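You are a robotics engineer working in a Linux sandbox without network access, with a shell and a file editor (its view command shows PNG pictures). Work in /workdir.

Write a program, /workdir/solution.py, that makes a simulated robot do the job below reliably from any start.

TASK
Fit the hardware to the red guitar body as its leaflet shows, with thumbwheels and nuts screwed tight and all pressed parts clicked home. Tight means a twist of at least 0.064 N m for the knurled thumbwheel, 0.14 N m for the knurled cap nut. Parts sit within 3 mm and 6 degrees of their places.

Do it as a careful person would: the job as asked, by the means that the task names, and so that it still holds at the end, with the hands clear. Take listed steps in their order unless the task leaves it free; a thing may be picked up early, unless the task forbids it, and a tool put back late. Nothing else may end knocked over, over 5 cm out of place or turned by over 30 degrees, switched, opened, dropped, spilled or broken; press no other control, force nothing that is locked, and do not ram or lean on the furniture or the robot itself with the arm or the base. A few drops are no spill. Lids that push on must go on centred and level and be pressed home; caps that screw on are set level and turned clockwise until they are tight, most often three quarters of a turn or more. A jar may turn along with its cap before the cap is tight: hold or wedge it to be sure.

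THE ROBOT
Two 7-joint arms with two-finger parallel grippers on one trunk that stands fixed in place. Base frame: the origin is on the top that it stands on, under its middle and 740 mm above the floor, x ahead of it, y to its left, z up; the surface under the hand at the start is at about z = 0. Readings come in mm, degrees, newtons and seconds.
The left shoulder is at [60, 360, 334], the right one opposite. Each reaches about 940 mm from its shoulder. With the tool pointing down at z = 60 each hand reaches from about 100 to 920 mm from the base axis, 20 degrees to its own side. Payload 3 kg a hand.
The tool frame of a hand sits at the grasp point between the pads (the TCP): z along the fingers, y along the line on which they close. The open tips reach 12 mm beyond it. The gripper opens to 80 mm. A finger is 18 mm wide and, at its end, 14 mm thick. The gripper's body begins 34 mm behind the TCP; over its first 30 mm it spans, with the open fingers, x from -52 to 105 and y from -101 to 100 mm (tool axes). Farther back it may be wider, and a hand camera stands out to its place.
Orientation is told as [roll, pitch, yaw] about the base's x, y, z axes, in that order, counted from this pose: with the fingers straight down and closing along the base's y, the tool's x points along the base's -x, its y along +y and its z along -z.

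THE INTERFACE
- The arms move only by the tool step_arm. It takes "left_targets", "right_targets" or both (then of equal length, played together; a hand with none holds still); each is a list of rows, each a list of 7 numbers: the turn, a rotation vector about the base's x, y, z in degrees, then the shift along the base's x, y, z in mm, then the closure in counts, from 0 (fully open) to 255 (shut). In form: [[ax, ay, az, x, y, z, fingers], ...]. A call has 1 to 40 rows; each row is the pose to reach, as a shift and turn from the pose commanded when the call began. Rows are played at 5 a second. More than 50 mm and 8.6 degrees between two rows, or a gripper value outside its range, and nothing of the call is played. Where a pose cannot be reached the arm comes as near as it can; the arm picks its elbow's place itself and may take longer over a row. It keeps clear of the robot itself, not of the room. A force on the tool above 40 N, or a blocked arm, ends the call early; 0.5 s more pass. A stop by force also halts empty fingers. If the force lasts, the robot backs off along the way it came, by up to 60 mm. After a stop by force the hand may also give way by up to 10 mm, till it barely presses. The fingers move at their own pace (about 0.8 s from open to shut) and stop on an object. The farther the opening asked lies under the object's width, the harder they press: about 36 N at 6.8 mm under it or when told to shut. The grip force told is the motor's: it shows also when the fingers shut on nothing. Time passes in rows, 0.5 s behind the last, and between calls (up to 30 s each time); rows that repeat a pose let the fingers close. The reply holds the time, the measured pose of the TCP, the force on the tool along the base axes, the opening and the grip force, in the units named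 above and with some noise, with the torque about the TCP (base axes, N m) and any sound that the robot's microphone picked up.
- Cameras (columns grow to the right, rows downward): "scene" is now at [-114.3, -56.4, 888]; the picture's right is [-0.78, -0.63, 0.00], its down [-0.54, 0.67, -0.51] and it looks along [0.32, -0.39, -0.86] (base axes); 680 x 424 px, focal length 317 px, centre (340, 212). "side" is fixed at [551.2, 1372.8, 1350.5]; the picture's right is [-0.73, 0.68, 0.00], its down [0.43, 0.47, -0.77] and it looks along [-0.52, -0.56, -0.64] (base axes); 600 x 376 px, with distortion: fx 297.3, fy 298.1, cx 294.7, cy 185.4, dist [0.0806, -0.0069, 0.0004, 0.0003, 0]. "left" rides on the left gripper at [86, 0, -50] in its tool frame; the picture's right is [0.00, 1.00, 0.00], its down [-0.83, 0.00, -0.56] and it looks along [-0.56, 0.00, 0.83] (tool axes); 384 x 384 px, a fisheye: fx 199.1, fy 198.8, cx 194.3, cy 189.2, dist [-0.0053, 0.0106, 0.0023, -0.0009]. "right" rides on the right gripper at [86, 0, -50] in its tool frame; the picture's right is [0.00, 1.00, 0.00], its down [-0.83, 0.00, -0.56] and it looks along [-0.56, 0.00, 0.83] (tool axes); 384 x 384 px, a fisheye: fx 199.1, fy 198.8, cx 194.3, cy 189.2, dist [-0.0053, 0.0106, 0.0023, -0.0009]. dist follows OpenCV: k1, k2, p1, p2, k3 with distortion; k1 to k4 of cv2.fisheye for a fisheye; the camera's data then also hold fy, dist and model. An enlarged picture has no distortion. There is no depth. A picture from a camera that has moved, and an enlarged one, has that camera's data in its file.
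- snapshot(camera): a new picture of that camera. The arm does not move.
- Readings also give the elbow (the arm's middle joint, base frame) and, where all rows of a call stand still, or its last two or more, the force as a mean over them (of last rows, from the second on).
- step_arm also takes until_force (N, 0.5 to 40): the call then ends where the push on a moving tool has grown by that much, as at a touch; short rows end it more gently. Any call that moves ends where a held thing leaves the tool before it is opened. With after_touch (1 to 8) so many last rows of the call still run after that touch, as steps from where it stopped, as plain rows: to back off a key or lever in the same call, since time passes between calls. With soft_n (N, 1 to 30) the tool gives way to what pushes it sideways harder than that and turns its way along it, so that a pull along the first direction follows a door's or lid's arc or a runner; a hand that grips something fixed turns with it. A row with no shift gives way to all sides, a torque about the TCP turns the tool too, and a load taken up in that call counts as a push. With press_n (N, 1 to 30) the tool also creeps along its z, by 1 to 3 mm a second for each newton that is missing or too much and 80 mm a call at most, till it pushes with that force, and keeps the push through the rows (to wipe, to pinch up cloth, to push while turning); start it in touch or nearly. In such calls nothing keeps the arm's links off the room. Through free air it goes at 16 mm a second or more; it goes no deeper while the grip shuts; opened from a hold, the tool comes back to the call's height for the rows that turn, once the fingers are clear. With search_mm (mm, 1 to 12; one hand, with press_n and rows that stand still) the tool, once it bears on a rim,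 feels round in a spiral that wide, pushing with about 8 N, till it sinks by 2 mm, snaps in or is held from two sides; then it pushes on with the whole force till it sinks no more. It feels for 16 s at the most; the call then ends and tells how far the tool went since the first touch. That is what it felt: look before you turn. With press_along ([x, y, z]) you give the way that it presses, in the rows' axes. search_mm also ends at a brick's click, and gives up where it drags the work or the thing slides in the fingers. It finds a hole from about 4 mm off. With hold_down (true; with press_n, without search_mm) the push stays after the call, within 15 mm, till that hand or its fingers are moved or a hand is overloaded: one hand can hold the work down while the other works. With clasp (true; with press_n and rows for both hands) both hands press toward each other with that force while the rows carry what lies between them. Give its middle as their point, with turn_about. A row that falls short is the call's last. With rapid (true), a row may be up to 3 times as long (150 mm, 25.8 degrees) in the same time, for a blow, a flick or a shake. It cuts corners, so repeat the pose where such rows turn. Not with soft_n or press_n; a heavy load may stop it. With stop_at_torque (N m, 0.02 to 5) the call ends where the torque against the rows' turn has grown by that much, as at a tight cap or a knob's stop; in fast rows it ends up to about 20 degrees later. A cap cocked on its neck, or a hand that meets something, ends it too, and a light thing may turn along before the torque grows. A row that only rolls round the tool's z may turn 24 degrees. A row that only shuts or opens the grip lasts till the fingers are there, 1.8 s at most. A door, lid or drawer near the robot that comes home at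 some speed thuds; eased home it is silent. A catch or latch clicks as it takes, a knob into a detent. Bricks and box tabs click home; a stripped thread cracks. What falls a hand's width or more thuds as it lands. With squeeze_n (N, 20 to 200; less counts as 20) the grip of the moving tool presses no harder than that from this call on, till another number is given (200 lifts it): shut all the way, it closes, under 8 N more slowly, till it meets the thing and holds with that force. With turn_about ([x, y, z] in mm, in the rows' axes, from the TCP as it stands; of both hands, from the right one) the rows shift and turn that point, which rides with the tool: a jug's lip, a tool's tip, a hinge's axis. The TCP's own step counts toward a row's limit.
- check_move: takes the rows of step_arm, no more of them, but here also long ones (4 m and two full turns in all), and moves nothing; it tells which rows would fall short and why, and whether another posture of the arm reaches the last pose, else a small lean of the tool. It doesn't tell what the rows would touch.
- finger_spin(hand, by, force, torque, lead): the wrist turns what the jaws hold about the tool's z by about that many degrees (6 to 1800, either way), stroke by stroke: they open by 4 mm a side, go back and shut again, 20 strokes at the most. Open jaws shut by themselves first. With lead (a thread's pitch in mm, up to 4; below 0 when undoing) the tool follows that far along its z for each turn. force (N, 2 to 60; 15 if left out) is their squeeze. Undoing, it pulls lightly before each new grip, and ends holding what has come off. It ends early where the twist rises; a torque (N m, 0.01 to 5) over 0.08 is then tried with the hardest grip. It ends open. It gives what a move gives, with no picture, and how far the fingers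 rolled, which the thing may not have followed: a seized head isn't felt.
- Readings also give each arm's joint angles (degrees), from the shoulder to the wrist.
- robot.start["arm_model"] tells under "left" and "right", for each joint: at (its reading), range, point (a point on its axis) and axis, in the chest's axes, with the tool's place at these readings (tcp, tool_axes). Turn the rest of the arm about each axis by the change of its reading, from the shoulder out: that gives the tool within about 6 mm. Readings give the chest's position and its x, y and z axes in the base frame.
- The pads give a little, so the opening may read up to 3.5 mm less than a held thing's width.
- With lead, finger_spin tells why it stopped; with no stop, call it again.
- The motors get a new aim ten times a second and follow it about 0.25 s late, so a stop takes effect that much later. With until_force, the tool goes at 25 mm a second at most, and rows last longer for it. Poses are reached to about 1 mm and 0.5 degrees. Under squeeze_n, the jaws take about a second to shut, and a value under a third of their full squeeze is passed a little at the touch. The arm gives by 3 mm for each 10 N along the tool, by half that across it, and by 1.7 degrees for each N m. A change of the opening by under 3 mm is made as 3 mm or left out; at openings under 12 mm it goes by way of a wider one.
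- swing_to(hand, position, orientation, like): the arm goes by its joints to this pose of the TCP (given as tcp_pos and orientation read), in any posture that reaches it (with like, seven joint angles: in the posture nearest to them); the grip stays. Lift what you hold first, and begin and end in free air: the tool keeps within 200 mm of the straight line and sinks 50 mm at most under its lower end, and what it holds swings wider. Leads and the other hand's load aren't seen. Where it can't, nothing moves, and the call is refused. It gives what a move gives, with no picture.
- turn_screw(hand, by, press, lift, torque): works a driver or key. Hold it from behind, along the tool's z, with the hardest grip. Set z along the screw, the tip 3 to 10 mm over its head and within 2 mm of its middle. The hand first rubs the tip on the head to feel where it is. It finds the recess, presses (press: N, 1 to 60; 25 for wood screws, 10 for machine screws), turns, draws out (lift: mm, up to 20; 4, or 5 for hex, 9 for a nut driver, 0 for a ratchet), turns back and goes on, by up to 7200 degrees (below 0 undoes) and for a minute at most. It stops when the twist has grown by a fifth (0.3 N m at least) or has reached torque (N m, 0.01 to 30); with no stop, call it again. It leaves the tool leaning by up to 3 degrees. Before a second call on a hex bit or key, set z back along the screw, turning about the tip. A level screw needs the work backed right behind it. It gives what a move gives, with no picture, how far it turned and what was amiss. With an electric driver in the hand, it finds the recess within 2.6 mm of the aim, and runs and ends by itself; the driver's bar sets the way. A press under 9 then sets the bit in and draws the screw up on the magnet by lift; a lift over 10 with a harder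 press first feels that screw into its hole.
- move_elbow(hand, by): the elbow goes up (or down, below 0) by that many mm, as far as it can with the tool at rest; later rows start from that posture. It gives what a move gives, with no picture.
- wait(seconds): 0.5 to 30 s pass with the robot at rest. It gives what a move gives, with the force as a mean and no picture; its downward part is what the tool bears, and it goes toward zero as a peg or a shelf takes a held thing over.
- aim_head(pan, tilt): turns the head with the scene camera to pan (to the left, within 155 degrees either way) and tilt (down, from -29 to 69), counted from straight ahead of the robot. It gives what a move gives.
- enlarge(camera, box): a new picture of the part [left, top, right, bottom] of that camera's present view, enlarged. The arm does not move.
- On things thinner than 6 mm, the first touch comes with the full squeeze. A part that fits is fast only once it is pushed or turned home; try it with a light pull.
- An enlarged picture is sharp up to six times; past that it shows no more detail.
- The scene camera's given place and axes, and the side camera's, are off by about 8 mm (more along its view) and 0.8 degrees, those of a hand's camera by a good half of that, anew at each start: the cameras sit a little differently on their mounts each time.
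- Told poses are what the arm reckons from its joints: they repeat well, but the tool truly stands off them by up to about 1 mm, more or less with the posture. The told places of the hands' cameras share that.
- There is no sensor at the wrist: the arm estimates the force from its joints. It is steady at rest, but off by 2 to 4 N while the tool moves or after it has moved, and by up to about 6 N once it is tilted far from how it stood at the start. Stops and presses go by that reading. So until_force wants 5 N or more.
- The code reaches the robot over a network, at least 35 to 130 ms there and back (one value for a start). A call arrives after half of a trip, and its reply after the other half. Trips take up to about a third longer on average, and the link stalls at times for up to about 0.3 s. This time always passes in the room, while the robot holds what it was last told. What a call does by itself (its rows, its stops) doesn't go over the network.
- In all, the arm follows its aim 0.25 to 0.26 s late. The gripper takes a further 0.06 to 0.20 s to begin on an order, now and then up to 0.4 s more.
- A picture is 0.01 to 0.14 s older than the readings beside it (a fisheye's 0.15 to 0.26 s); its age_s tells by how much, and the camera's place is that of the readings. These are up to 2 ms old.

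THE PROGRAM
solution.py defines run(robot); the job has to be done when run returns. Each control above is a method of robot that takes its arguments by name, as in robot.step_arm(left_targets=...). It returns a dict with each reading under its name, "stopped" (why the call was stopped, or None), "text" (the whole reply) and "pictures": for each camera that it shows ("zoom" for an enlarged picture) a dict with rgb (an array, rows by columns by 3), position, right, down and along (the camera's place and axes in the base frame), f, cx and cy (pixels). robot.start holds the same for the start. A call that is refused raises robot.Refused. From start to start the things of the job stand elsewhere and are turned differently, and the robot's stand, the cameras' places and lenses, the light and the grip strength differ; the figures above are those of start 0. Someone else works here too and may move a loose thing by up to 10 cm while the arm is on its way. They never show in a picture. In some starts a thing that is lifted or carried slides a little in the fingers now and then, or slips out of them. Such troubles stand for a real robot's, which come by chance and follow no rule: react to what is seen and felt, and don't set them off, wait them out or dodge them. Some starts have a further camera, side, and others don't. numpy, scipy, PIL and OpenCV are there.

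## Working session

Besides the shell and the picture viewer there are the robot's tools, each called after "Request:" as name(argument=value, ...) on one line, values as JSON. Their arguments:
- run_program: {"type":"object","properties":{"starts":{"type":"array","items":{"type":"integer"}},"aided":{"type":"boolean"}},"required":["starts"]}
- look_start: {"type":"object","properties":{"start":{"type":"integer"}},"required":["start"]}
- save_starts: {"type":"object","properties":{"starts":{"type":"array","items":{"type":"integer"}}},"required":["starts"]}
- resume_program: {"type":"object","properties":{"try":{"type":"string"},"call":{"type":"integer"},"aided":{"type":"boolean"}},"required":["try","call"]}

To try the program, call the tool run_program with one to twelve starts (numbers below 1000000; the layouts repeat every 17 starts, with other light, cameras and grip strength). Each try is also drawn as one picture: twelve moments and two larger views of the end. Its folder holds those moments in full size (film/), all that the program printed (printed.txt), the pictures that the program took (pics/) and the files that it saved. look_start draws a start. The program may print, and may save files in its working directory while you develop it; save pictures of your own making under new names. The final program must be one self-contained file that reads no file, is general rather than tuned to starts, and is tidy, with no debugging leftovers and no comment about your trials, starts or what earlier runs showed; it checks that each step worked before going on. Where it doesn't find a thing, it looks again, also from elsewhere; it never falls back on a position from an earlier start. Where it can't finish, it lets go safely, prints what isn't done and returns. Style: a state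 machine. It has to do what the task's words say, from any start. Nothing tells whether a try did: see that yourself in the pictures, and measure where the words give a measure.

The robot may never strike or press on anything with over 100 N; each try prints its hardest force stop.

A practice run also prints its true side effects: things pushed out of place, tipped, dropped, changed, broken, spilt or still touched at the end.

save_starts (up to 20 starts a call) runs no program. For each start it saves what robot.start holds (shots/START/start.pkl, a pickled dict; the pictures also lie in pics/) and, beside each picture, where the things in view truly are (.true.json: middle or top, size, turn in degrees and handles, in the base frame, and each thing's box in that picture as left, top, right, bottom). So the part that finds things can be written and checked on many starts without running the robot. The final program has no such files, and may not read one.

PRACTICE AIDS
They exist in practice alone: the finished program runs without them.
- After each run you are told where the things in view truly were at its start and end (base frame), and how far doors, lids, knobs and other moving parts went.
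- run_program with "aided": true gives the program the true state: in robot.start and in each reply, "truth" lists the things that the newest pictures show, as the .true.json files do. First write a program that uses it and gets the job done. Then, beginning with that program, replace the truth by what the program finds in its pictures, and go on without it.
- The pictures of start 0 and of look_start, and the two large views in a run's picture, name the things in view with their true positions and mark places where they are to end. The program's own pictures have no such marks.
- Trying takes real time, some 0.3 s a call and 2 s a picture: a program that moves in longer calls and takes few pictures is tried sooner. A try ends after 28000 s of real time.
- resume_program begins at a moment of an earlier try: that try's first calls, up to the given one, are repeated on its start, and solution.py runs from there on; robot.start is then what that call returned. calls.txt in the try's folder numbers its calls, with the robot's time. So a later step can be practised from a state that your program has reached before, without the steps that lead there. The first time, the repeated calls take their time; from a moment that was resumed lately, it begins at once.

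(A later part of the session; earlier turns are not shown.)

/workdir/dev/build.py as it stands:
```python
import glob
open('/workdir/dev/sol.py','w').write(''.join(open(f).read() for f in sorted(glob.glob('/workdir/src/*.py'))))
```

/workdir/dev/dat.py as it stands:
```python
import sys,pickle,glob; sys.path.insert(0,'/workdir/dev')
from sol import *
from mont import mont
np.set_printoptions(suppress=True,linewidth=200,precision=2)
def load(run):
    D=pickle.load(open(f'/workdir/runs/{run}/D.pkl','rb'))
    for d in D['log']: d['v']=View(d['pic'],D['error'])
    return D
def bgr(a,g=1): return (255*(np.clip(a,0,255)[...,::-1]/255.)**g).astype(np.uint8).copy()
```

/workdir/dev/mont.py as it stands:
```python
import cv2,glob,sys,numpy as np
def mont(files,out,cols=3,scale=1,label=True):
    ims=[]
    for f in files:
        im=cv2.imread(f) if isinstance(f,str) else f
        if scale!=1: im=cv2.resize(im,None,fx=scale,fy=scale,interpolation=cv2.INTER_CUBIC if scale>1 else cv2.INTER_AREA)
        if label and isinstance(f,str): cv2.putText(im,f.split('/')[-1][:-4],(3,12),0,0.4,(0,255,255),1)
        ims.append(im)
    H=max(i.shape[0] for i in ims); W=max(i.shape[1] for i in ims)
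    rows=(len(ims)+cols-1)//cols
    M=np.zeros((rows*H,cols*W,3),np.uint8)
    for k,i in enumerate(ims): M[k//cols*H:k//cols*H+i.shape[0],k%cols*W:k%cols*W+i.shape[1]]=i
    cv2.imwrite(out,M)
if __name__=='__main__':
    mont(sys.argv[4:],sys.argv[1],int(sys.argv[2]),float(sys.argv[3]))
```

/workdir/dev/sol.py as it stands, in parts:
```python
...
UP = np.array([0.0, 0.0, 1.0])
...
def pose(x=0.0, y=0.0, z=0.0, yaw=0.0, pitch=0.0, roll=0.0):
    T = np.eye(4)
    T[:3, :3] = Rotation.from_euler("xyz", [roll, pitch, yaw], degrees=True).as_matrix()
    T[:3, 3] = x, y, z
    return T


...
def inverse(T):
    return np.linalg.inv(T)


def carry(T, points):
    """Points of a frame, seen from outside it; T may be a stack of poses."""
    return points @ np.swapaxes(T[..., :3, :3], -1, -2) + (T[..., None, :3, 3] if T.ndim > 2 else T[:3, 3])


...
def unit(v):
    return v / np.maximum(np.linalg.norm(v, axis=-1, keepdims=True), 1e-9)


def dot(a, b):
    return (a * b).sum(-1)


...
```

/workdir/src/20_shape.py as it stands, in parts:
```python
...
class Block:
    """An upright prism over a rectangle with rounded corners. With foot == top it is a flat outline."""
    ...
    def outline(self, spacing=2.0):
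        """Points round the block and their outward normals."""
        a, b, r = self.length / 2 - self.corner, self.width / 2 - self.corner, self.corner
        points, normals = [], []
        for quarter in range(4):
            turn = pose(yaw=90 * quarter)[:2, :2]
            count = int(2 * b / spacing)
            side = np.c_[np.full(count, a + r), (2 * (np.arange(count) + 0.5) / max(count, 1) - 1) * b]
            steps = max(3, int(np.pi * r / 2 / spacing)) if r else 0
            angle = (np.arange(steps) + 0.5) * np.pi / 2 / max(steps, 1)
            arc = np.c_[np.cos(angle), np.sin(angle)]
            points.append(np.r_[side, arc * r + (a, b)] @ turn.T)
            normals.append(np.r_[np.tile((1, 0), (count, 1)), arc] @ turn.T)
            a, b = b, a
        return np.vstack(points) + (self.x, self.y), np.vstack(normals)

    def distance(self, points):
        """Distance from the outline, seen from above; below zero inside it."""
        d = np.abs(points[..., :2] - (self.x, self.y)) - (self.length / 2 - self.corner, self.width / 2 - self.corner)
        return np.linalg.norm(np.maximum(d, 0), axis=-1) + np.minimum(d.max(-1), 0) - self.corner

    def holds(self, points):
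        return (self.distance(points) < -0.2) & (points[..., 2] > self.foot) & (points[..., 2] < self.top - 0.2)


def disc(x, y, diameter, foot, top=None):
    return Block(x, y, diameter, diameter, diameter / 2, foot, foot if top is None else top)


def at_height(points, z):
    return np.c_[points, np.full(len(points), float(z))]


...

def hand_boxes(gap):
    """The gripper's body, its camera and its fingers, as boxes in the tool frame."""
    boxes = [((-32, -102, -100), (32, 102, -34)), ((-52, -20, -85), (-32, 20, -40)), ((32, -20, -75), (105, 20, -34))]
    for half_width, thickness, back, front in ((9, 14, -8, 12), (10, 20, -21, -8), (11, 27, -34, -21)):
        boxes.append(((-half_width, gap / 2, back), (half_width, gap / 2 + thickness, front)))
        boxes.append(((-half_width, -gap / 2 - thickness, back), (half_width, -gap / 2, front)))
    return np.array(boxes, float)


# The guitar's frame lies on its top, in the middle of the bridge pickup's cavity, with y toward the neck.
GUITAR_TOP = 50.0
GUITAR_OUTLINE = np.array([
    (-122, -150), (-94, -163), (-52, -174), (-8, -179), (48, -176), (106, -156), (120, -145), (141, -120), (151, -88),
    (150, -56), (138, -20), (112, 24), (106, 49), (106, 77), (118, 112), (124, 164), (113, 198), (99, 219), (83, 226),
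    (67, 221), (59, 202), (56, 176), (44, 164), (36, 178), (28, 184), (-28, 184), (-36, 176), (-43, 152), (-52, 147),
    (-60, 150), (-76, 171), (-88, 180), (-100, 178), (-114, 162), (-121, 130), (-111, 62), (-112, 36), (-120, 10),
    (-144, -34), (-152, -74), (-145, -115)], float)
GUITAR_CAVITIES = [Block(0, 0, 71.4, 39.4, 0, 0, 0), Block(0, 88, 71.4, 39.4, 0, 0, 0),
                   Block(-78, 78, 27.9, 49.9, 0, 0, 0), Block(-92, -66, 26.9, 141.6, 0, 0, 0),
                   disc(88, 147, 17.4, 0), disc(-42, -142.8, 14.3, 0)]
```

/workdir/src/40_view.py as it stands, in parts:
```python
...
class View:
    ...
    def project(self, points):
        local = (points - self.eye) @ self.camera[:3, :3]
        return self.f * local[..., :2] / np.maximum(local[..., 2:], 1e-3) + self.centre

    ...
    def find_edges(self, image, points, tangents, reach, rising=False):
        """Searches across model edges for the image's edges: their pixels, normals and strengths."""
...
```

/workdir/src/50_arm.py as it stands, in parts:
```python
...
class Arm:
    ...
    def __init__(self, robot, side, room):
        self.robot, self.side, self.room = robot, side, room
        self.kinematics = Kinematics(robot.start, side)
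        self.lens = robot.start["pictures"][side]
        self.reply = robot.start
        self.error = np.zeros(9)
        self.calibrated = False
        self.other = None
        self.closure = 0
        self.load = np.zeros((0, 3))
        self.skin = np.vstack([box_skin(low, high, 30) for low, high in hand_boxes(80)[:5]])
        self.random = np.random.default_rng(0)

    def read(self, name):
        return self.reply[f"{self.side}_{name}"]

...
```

View /workdir/pics/a.png

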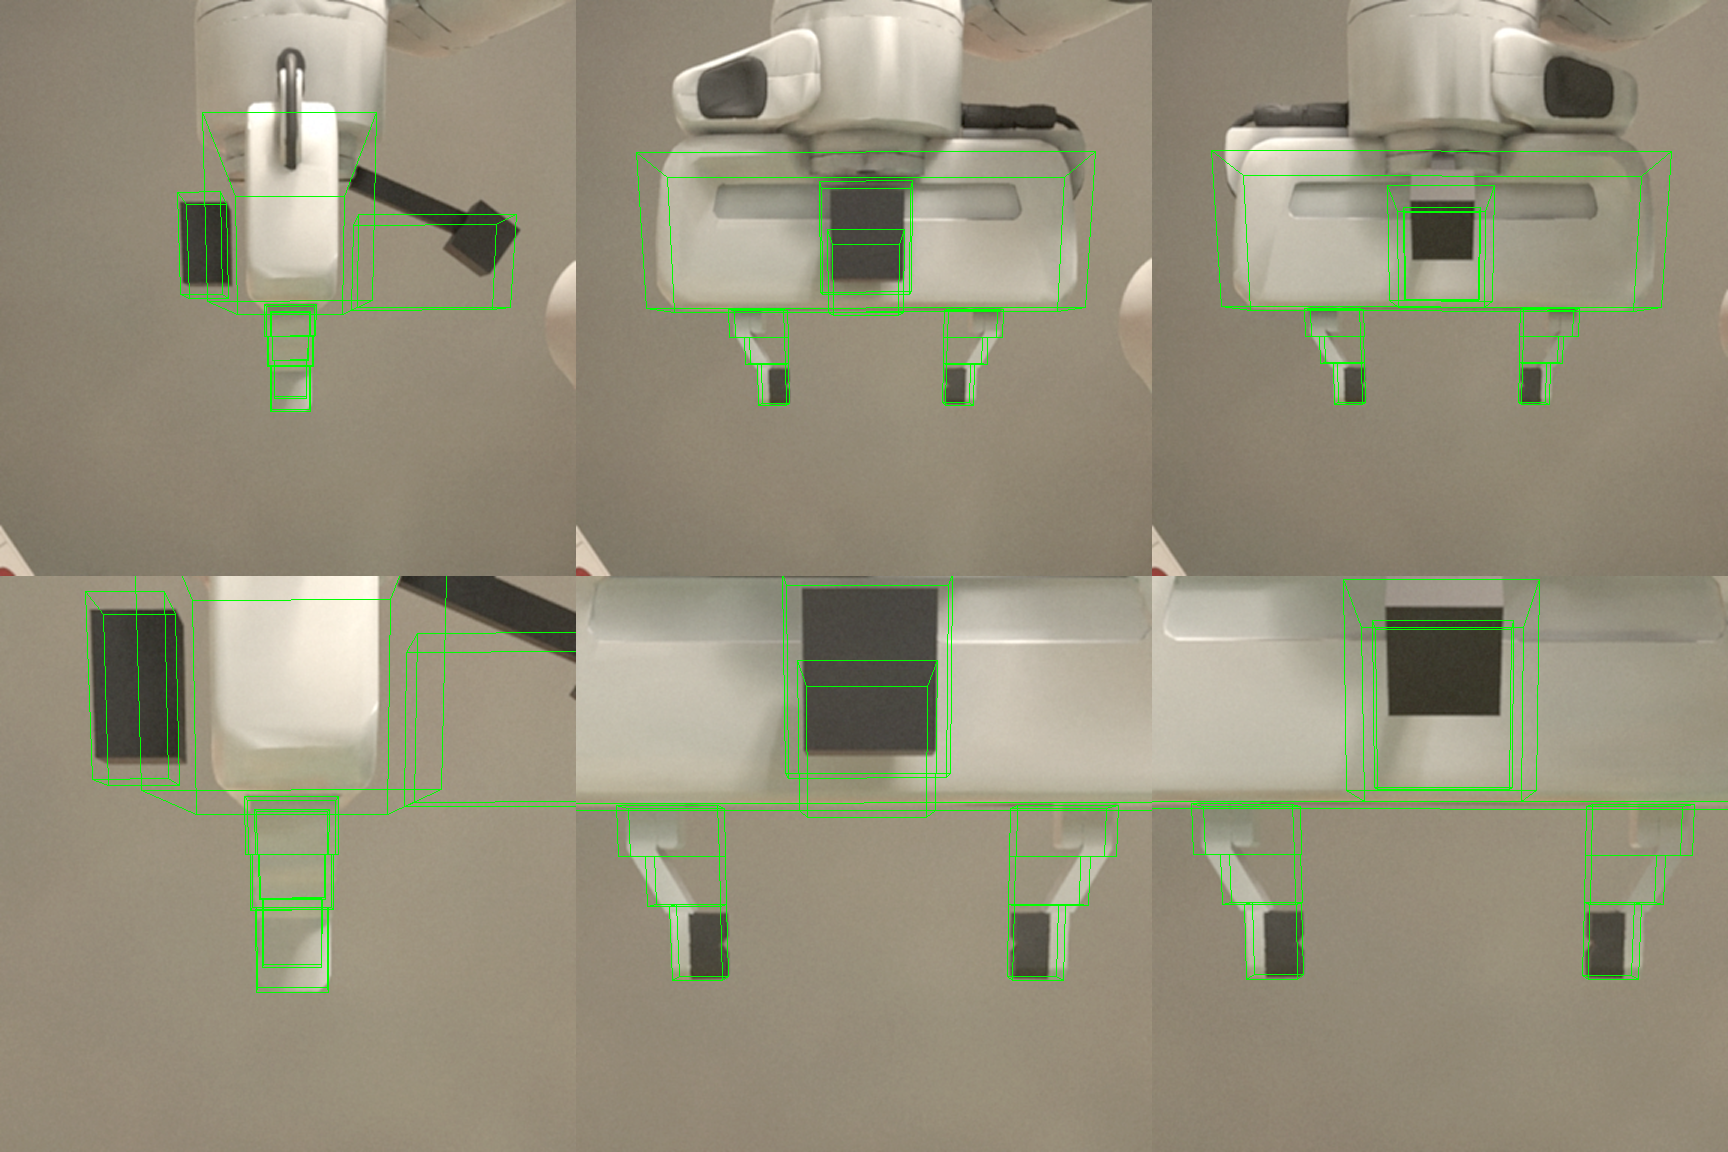

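View /workdir/pics/b.png

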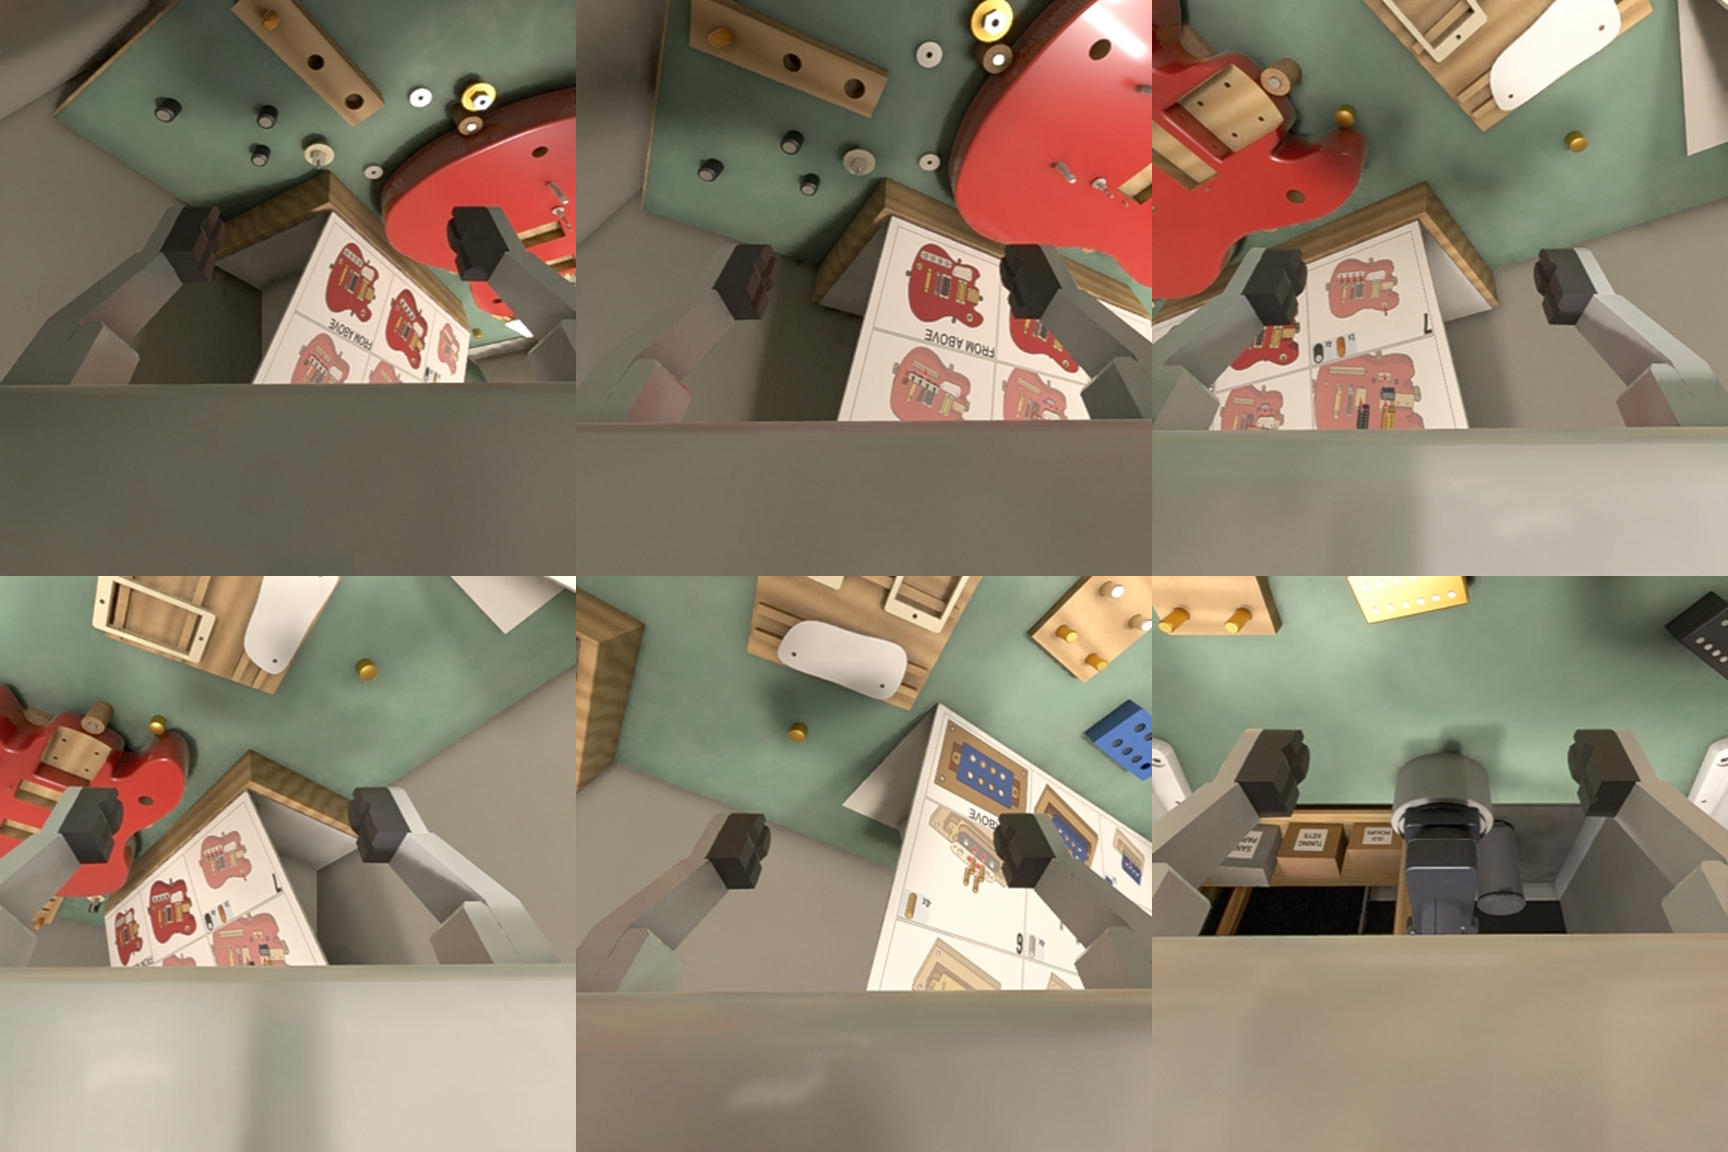

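```bash
cd /workdir; python3 - <<'E'
s=open('src/20_shape.py').read()
a=s.index('def hand_boxes'); b=s.index("# The guitar's frame")
s=s[:a]+'''def hand_boxes(gap):
    """The gripper's body, its camera and, last, its fingers, as boxes in the tool frame."""
    boxes = [((-14, -101, -40), (14, 101, -34)), ((-20, -102, -160), (20, 102, -40)), ((-32, -45, -115), (32, 45, -75)),
             ((-52, -18, -90), (-20, 18, -46)), ((20, -14, -100), (80, 14, -68)), ((72, -14, -85), (105, 14, -50))]
    for half_width, inner, outer, back, front in ((9, 0, 14.5, -6, 12), (9, 8, 20, -14, -6), (10, 10, 27, -34, -14)):
        boxes.append(((-half_width, gap / 2 + inner, back), (half_width, gap / 2 + outer, front)))
        boxes.append(((-half_width, -gap / 2 - outer, back), (half_width, -gap / 2 - inner, front)))
    return np.array(boxes, float)


@dataclass
class Shape:
    """A rigid thing: solid blocks, and marks (holes, dots) on them. Its origin lies under its middle."""
    blocks: list
    marks: list = field(default_factory=list)

    def __post_init__(self):
        self.outlines = [(block, *block.outline(max(1.0, min(block.length, block.width, 30) / 12)))
                         for block in self.blocks + self.marks]

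    def edges(self, eye, screens=()):
        """Points and tangents of the edges that an eye sees, all in the shape's own frame."""
        points, tangents = [], []
        for block, rim, normals in self.outlines:
            along = at_height(normals[:, ::-1] * (-1, 1), 0)
            points.append(at_height(rim, block.top))
            tangents.append(along)
            if block.top > block.foot:
                facing = dot(eye[:2] - rim, normals) > 0
                points.append(at_height(rim[facing], block.foot))
                tangents.append(along[facing])
                if block.corner > 3 and block.top - block.foot > 3:
                    for spot in block.tangent_points(eye):
                        points.append(np.array([(*spot, z) for z in np.arange(block.foot + 1, block.top - 0.9, 1.2)]))
                        tangents.append(np.tile(UP, (len(points[-1]), 1)))
        points, tangents = np.vstack(points), np.vstack(tangents)
        rays = points[:, None] + np.geomspace(0.6, 70, 24)[:, None] * unit(eye - points)[:, None]
        hidden = np.any([solid.holds(rays).any(1) for solid in [*self.blocks, *screens]], 0)
        return points[~hidden], tangents[~hidden]


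'''+s[b:]
s=s.replace('''    def holds(self, points):''','''    def tangent_points(self, eye):
        """Where the block's upright sides turn away from an eye."""
        rim, _ = self.outline(0.4)
        middle = np.array([self.x, self.y]) - eye[:2]
        if self.distance(eye) < 20:
            return []
        sideways = unit(rim - eye[:2]) @ (middle[::-1] * (-1, 1))
        return rim[[sideways.argmin(), sideways.argmax()]]

    def holds(self, points):''')
open('src/20_shape.py','w').write(s)
s=open('src/50_arm.py').read()
s=s.replace("hand_boxes(80)[:5]","hand_boxes(80)[1:8]")
open('src/50_arm.py','w').write(s)
E
python3 dev/build.py
cat > dev/pfit.py <<'E'
# parametric multi-view fit of shapes, for modelling
from dat import *
def logim(v): return cv2.GaussianBlur(np.log(v.rgb.astype(np.float32)+12),(0,0),1.0)
def pfit(views,make,p0,reaches=(1.5,1,.6,.4),fixed=(),sig=3):
    names=[k for k in p0 if k not in fixed]; p=dict(p0); I=[logim(v) for v in views]
    x=np.array([p[k] for k in names],float); x0=x.copy()
    def shape(x):
        q=dict(p,**dict(zip(names,x))); return make(type('P',(),q)),pose(q.get('x',0),q.get('y',0),q.get('z',0),yaw=q.get('yaw',0))
    for reach in reaches:
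        S,T=shape(x); obs=[]
        for v,im in zip(views,I):
            P,t=S.edges(carry(inverse(T),v.eye)); W=carry(T,P); px,n,g=v.find_edges(im,W,t@T[:3,:3].T,reach); ok=g>.05
            obs.append((px[ok],n[ok],np.minimum(g[ok]/.25,1)**.5,W[ok]))
        def pts(x):
            S,T=shape(x); out=[]
            for b in S.blocks+S.marks: out.append(b)
            return S,T
        # each edge point is tied to its block through that block's signed distance
        S,T=shape(x); B=S.blocks+S.marks; ties=[]
        for px,n,w,W in obs:
            L=carry(inverse(T),W); d=np.array([abs(b.distance(L))+np.maximum(0,np.maximum(b.foot-L[:,2],L[:,2]-b.top)) for b in B]); k=d.argmin(0)
            c=np.array([[b.x,b.y,b.foot] for b in B])[k]; s=np.array([[b.length/2,b.width/2,max(b.top-b.foot,1e-6)] for b in B])[k]
            ties.append((k,(L-c)/s))
        def res(x):
            S,T=shape(x); B=S.blocks+S.marks; C=np.array([[b.x,b.y,b.foot] for b in B]); Z=np.array([[b.length/2,b.width/2,max(b.top-b.foot,1e-6)] for b in B]); out=[]
            for v,(px,n,w,W),(k,u) in zip(views,obs,ties):
                out.append(dot(v.project(carry(T,C[k]+u*Z[k]))-px,n)*w)
            return np.r_[np.concatenate(out),(x-x0)/sig]
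        r=least_squares(res,x,loss='cauchy',f_scale=.6,max_nfev=15); x=r.x
    S,T=shape(x); print({k:round(float(v),2) for k,v in zip(names,x)},'res',round(np.median(abs(r.fun)),2))
    return S,T
def draw(v,S,T,k=1):
    im=cv2.resize(bgr(v.rgb,.75),None,fx=k,fy=k,interpolation=cv2.INTER_CUBIC); P,_=S.edges(carry(inverse(T),v.eye))
    for u in np.round((v.project(carry(T,P))+.5)*k-.5).astype(int):
        if 0<=u[0]<im.shape[1]-1 and 0<=u[1]<im.shape[0]-1: im[u[1]:u[1]+2,u[0]:u[0]+2]=(255,0,255)
    return im
E
cat > dev/t3.py <<'E'
from pfit import *
D=load('015_start3'); V=lambda t:[l['v'] for l in D['log'] if l['tag']==t]; ims=[]
def go(t,make,n=4,**p):
    print(t,end=' '); vs=V(t)[:n]; S,T=pfit(vs,make,p,fixed=p.pop('fix',()) if 0 else ()); ims.extend(draw(v,S,T) for v in vs[:2])
go('switch',lambda p:Shape([disc(0,0,p.d0,0,p.z1),disc(0,0,p.d1,p.z1,p.z2),disc(0,0,p.d2,p.z2,p.z3),disc(0,0,p.d3,p.z3,p.z4)]),x=532,y=-632,d0=16,z1=12,d1=32,z2=14,d2=15,z3=23,d3=4,z4=36)
go('jack',lambda p:Shape([disc(0,0,p.d0,0,p.z1),disc(0,0,p.d1,p.z1,p.z2),disc(0,0,p.d2,p.z2,p.z3)],[disc(0,0,p.d3,p.z3)]),x=361,y=-605,d0=13,z1=14,d1=30,z2=16,d2=16,z3=26,d3=6)
go('nut',lambda p:Shape([disc(0,0,p.d0,0,p.z1)]),x=572,y=1,d0=18,z1=14)
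go('cap',lambda p:Shape([disc(0,0,p.d0,p.z0,p.z1)],[disc(0,0,p.d1,p.z2)]),x=471,y=-774,d0=11,z0=22,z1=35,d1=5,z2=40)
go('knob',lambda p:Shape([disc(0,0,p.d0,0,p.z1)],[disc(0,0,p.d1,p.z2)]),x=343,y=-806,d0=20,z1=15,d1=12.5,z2=18)
go('wheel',lambda p:Shape([disc(0,0,p.d0,0,p.z1)],[disc(0,0,p.d1,p.z1)]),5,x=408,y=-629,d0=21,z1=7,d1=5.6)
go('bridge',lambda p:Shape([Block(0,0,p.l,p.w,p.w/2,0,p.z1)],[disc(s*p.h,0,p.d,p.z1) for s in(-1,1)]+[Block(0,0,p.l2,p.w2,0,p.z1,p.z1)]),x=266,y=-704,yaw=7,l=88,w=15,z1=11,h=37,d=5,l2=62,w2=11)
go('tail',lambda p:Shape([Block(0,0,p.l,p.w,p.w/2,0,p.z1)],[disc(s*p.h,0,p.d,p.z1) for s in(-1,1)]),5,x=156,y=-602,yaw=78,l=102,w=19,z1=13,h=41,d=7)
go('ring',lambda p:Shape([Block(0,0,p.l,p.w,3,p.z0,p.z1)],[disc(s*p.h,0,p.d,p.z1) for s in(-1,1)]+[Block(0,0,p.l2,p.w2,0,p.z1,p.z1)]),5,x=363,y=16,yaw=13,l=92,w=48,z0=14,z1=21,h=41,d=4,l2=71.5,w2=39.5)
go('panel',lambda p:Shape([Block(0,0,p.l,p.w,p.w/2,p.z0,p.z1)]+[disc(s*p.s,0,p.dp,0,p.z0) for s in(-1.5,-.5,.5,1.5)]+[disc(s*p.s,0,p.dn,p.z1,p.z2) for s in(-1.5,-.5,.5,1.5)]+[disc(s*p.s,0,p.ds,p.z2,p.z3) for s in(-1.5,-.5,.5,1.5)],[disc(s*p.h,0,p.d,p.z1) for s in(-1,1)]),x=320,y=-760,yaw=0,l=170,w=34,z0=12,z1=14.5,s=37,dp=23,dn=12,z2=17,ds=5.5,z3=29,h=77,d=4)
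for t,x,y,yaw in(('gold',246,20,-76),('black',201,-203,55)):
  go(t,lambda p:Shape([Block(0,0,p.l,p.w,2,0,p.z1)],[disc(i*p.a,j*p.b,p.d,p.z2) for i in(-2.5,-1.5,-.5,.5,1.5,2.5) for j in(-1,1)]),5,x=x,y=y,yaw=yaw,l=70,w=38,z1=20,z2=20.5,a=10.3,b=9,d=5)
go('battery',lambda p:Shape([Block(0,0,p.l,p.w,1.5,0,p.z1)]),x=184,y=-397,yaw=-84,l=46,w=26,z1=17)
mont(ims,'pics/a.png',6,.8)
E
cd dev; python3 t3.py 2>&1; mv pics/a.png ../pics/a.png 2>/dev/null; cd ..; PYTHONPATH=dev python3 dev/t3.py >/dev/null
```

```text
switch {'x': 532.3, 'y': -632.46, 'd0': 14.36, 'z1': 12.08, 'd1': 32.39, 'z2': 15.11, 'd2': 14.53, 'z3': 22.4, 'd3': 4.0, 'z4': 35.46} res 0.52
jack {'x': 361.06, 'y': -605.34, 'd0': 10.88, 'z1': 15.26, 'd1': 30.02, 'z2': 17.25, 'd2': 15.24, 'z3': 26.28, 'd3': 5.62} res 0.46
nut {'x': 572.07, 'y': 1.36, 'd0': 17.28, 'z1': 13.44} res 0.39
cap {'x': 471.26, 'y': -774.47, 'd0': 10.7, 'z0': 22.09, 'z1': 34.16, 'd1': 5.0, 'z2': 40.21} res 0.48
knob {'x': 342.73, 'y': -807.03, 'd0': 18.92, 'z1': 13.69, 'd1': 12.15, 'z2': 18.45} res 0.38
wheel {'x': 408.0, 'y': -629.5, 'd0': 20.91, 'z1': 7.29, 'd1': 5.45} res 0.56
bridge Traceback (most recent call last):
  File "/workdir/dev/t3.py", line 11, in <module>
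    go('bridge',lambda p:Shape([Block(0,0,p.l,p.w,p.w/2,0,p.z1)],[disc(s*p.h,0,p.d,p.z1) for s in(-1,1)]+[Block(0,0,p.l2,p.w2,0,p.z1,p.z1)]),x=266,y=-704,yaw=7,l=88,w=15,z1=11,h=37,d=5,l2=62,w2=11)
    ~~^^^^^^^^^^^^^^^^^^^^^^^^^^^^^^^^^^^^^^^^^^^^^^^^^^^^^^^^^^^^^^^^^^^^^^^^^^^^^^^^^^^^^^^^^^^^^^^^^^^^^^^^^^^^^^^^^^^^^^^^^^^^^^^^^^^^^^^^^^^^^^^^^^^^^^^^^^^^^^^^^^^^^^^^^^^^^^^^^^^^^^^^^^^^^^^
  File "/workdir/dev/t3.py", line 4, in go
    print(t,end=' '); vs=V(t)[:n]; S,T=pfit(vs,make,p,fixed=p.pop('fix',()) if 0 else ()); ims.extend(draw(v,S,T) for v in vs[:2])
                                       ~~~~^^^^^^^^^^^^^^^^^^^^^^^^^^^^^^^^^^^^^^^^^^^^^^
  File "/workdir/dev/pfit.py", line 29, in pfit
    r=least_squares(res,x,loss='cauchy',f_scale=.6,max_nfev=15); x=r.x
    return func(*args, **kwargs)
    result = trf(vector_fun.fun, vector_fun.jac, x0, f0, J0, lb, ub, ftol, xtol,
                 gtol, max_nfev, x_scale, loss_function, tr_solver,
                 tr_options.copy(), verbose, callback=callback_wrapped)
    return trf_no_bounds(
        fun, jac, x0, f0, J0, ftol, xtol, gtol, max_nfev, x_scale,
        loss_function, tr_solver, tr_options, verbose, callback=callback)
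    f_new = fun(x_new)
    self._update_fun()
    ~~~~~~~~~~~~~~~~^^
    self.f = self.fun_wrapped(xp_copy(self.x))
             ~~~~~~~~~~~~~~~~^^^^^^^^^^^^^^^^^
    return np.atleast_1d(self.fun(x))
                         ~~~~~~~~^^^
    return self.f(x, *self.args, **self.kwargs)
           ~~~~~~^^^^^^^^^^^^^^^^^^^^^^^^^^^^^^
  File "/workdir/dev/pfit.py", line 25, in res
    S,T=shape(x); B=S.blocks+S.marks; C=np.array([[b.x,b.y,b.foot] for b in B]); Z=np.array([[b.length/2,b.width/2,max(b.top-b.foot,1e-6)] for b in B]); out=[]
        ~~~~~^^^
  File "/workdir/dev/pfit.py", line 8, in shape
    q=dict(p,**dict(zip(names,x))); return make(type('P',(),q)),pose(q.get('x',0),q.get('y',0),q.get('z',0),yaw=q.get('yaw',0))
                                           ~~~~^^^^^^^^^^^^^^^^
  File "/workdir/dev/t3.py", line 11, in <lambda>
    go('bridge',lambda p:Shape([Block(0,0,p.l,p.w,p.w/2,0,p.z1)],[disc(s*p.h,0,p.d,p.z1) for s in(-1,1)]+[Block(0,0,p.l2,p.w2,0,p.z1,p.z1)]),x=266,y=-704,yaw=7,l=88,w=15,z1=11,h=37,d=5,l2=62,w2=11)
                         ~~~~~^^^^^^^^^^^^^^^^^^^^^^^^^^^^^^^^^^^^^^^^^^^^^^^^^^^^^^^^^^^^^^^^^^^^^^^^^^^^^^^^^^^^^^^^^^^^^^^^^^^^^^^^^^^^^^
  File "<string>", line 5, in __init__
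  File "/workdir/dev/sol.py", line 242, in __post_init__
    self.outlines = [(block, *block.outline(max(1.0, min(block.length, block.width, 30) / 12)))
                              ~~~~~~~~~~~~~^^^^^^^^^^^^^^^^^^^^^^^^^^^^^^^^^^^^^^^^^^^^^^^^^^^
  File "/workdir/dev/sol.py", line 183, in outline
    side = np.c_[np.full(count, a + r), (2 * (np.arange(count) + 0.5) / max(count, 1) - 1) * b]
                 ~~~~~~~^^^^^^^^^^^^^^
    a = empty(shape, dtype, order, device=device)
ValueError: negative dimensions are not allowedTraceback (most recent call last):
  File "/workdir/dev/t3.py", line 1, in <module>
    from pfit import *
  File "/workdir/dev/pfit.py", line 2, in <module>
    from dat import *
  File "/workdir/dev/dat.py", line 2, in <module>
    from sol import *
  File "/workdir/dev/sol.py", line 8, in <module>
    import cv2
ModuleNotFoundError: No module named 'cv2'
```

View /workdir/pics/a.png

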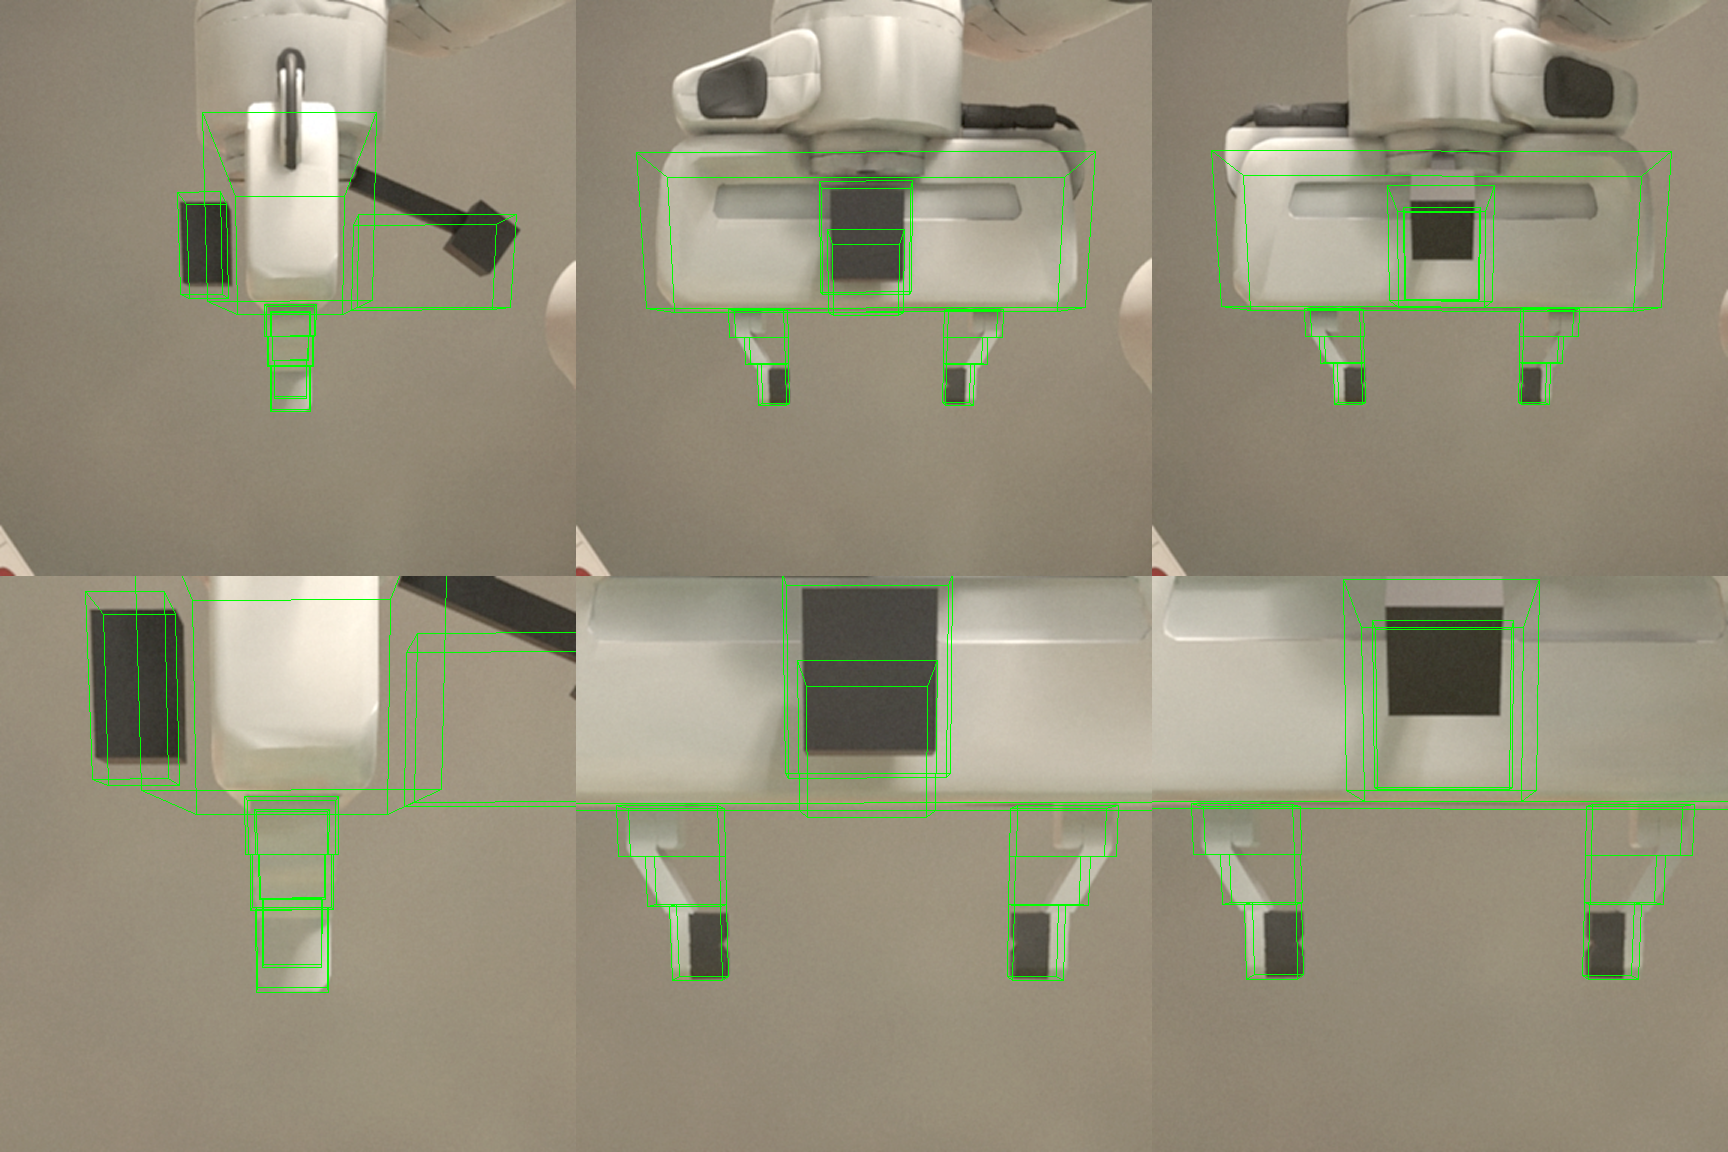

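```bash
cd /workdir; sed -i 's/count = int(2 \* b \/ spacing)/count = max(0, int(2 * b \/ spacing))/' src/20_shape.py; python3 dev/build.py
python3 - <<'E'
s=open('dev/pfit.py').read()
s=s.replace("x=np.array([p[k] for k in names],float); x0=x.copy()","x=np.r_[[p[k] for k in names],np.zeros(2*len(views))].astype(float); x0=x.copy(); N=len(names); sig=np.r_[[sig]*N,[.15]*(2*len(views))]; cams=[v.camera.copy() for v in views]")
s=s.replace("        q=dict(p,**","        for i,v in enumerate(views): v.camera=pose(*x[N+2*i:N+2*i+2])@cams[i]; v.eye=v.camera[:3,3]\n        q=dict(p,**")
s=s.replace("'res',round(np.median(abs(r.fun)),2))","'res',round(np.median(abs(r.fun)),2),'off',abs(x[N:]).max().round(2))")
open('dev/pfit.py','w').write(s)
E
sed -i 's/^from pfit import/import sys; sys.path.insert(0,"\/workdir\/dev")\nfrom pfit import/' dev/t3.py; time python3 dev/t3.py 2>&1 | tail -15
```

```text
switch {'x': 532.54, 'y': -632.46, 'd0': 16.2, 'z1': 11.12, 'd1': 32.5, 'z2': 14.38, 'd2': 14.75, 'z3': 21.51, 'd3': 4.01, 'z4': 34.69} res 0.38 off 1.33
jack {'x': 361.09, 'y': -605.33, 'd0': 14.27, 'z1': 13.85, 'd1': 30.28, 'z2': 15.88, 'd2': 15.36, 'z3': 25.01, 'd3': 5.63} res 0.37 off 2.17
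nut {'x': 572.08, 'y': 1.37, 'd0': 17.26, 'z1': 13.43} res 0.36 off 0.03
cap {'x': 471.29, 'y': -774.3, 'd0': 10.7, 'z0': 22.21, 'z1': 34.2, 'd1': 4.91, 'z2': 40.25} res 0.21 off 0.35
knob {'x': 342.77, 'y': -807.04, 'd0': 19.05, 'z1': 13.44, 'd1': 12.2, 'z2': 18.21} res 0.32 off 0.36
wheel {'x': 407.96, 'y': -629.4, 'd0': 21.06, 'z1': 6.88, 'd1': 5.46} res 0.12 off 0.88
bridge {'x': 265.48, 'y': -705.09, 'yaw': 7.12, 'l': 88.87, 'w': 15.28, 'z1': 10.9, 'h': 37.11, 'd': 4.74, 'l2': 61.41, 'w2': 11.53} res 0.1 off 0.56
tail {'x': 155.62, 'y': -602.19, 'yaw': 78.2, 'l': 102.15, 'w': 19.22, 'z1': 12.9, 'h': 41.08, 'd': 6.52} res 0.13 off 1.06
ring {'x': 363.77, 'y': 15.68, 'yaw': 12.76, 'l': 92.08, 'w': 48.16, 'z0': 14.15, 'z1': 21.13, 'h': 40.96, 'd': 3.7, 'l2': 71.53, 'w2': 39.45} res 0.12 off 0.65
panel {'x': 319.98, 'y': -760.81, 'yaw': 0.06, 'l': 171.36, 'w': 34.68, 'z0': 13.69, 'z1': 14.05, 's': 38.25, 'dp': 23.05, 'dn': 11.46, 'z2': 16.68, 'ds': 5.26, 'z3': 28.5, 'h': 78.48, 'd': 3.36} res 0.26 off 1.6
gold {'x': 246.52, 'y': 20.57, 'yaw': -76.04, 'l': 69.11, 'w': 37.45, 'z1': 20.06, 'z2': 21.26, 'a': 10.0, 'b': 9.0, 'd': 4.48} res 0.23 off 0.39
black {'x': 200.35, 'y': -203.79, 'yaw': 55.09, 'l': 69.53, 'w': 37.36, 'z1': 19.11, 'z2': 20.19, 'a': 10.06, 'b': 9.05, 'd': 4.7} res 0.22 off 2.02
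battery {'x': 183.88, 'y': -396.95, 'yaw': -84.2, 'l': 45.44, 'w': 25.43, 'z1': 16.78} res 0.37 off 0.93
real	0m12.591s
user	0m21.536s
sys	0m0.148s
```

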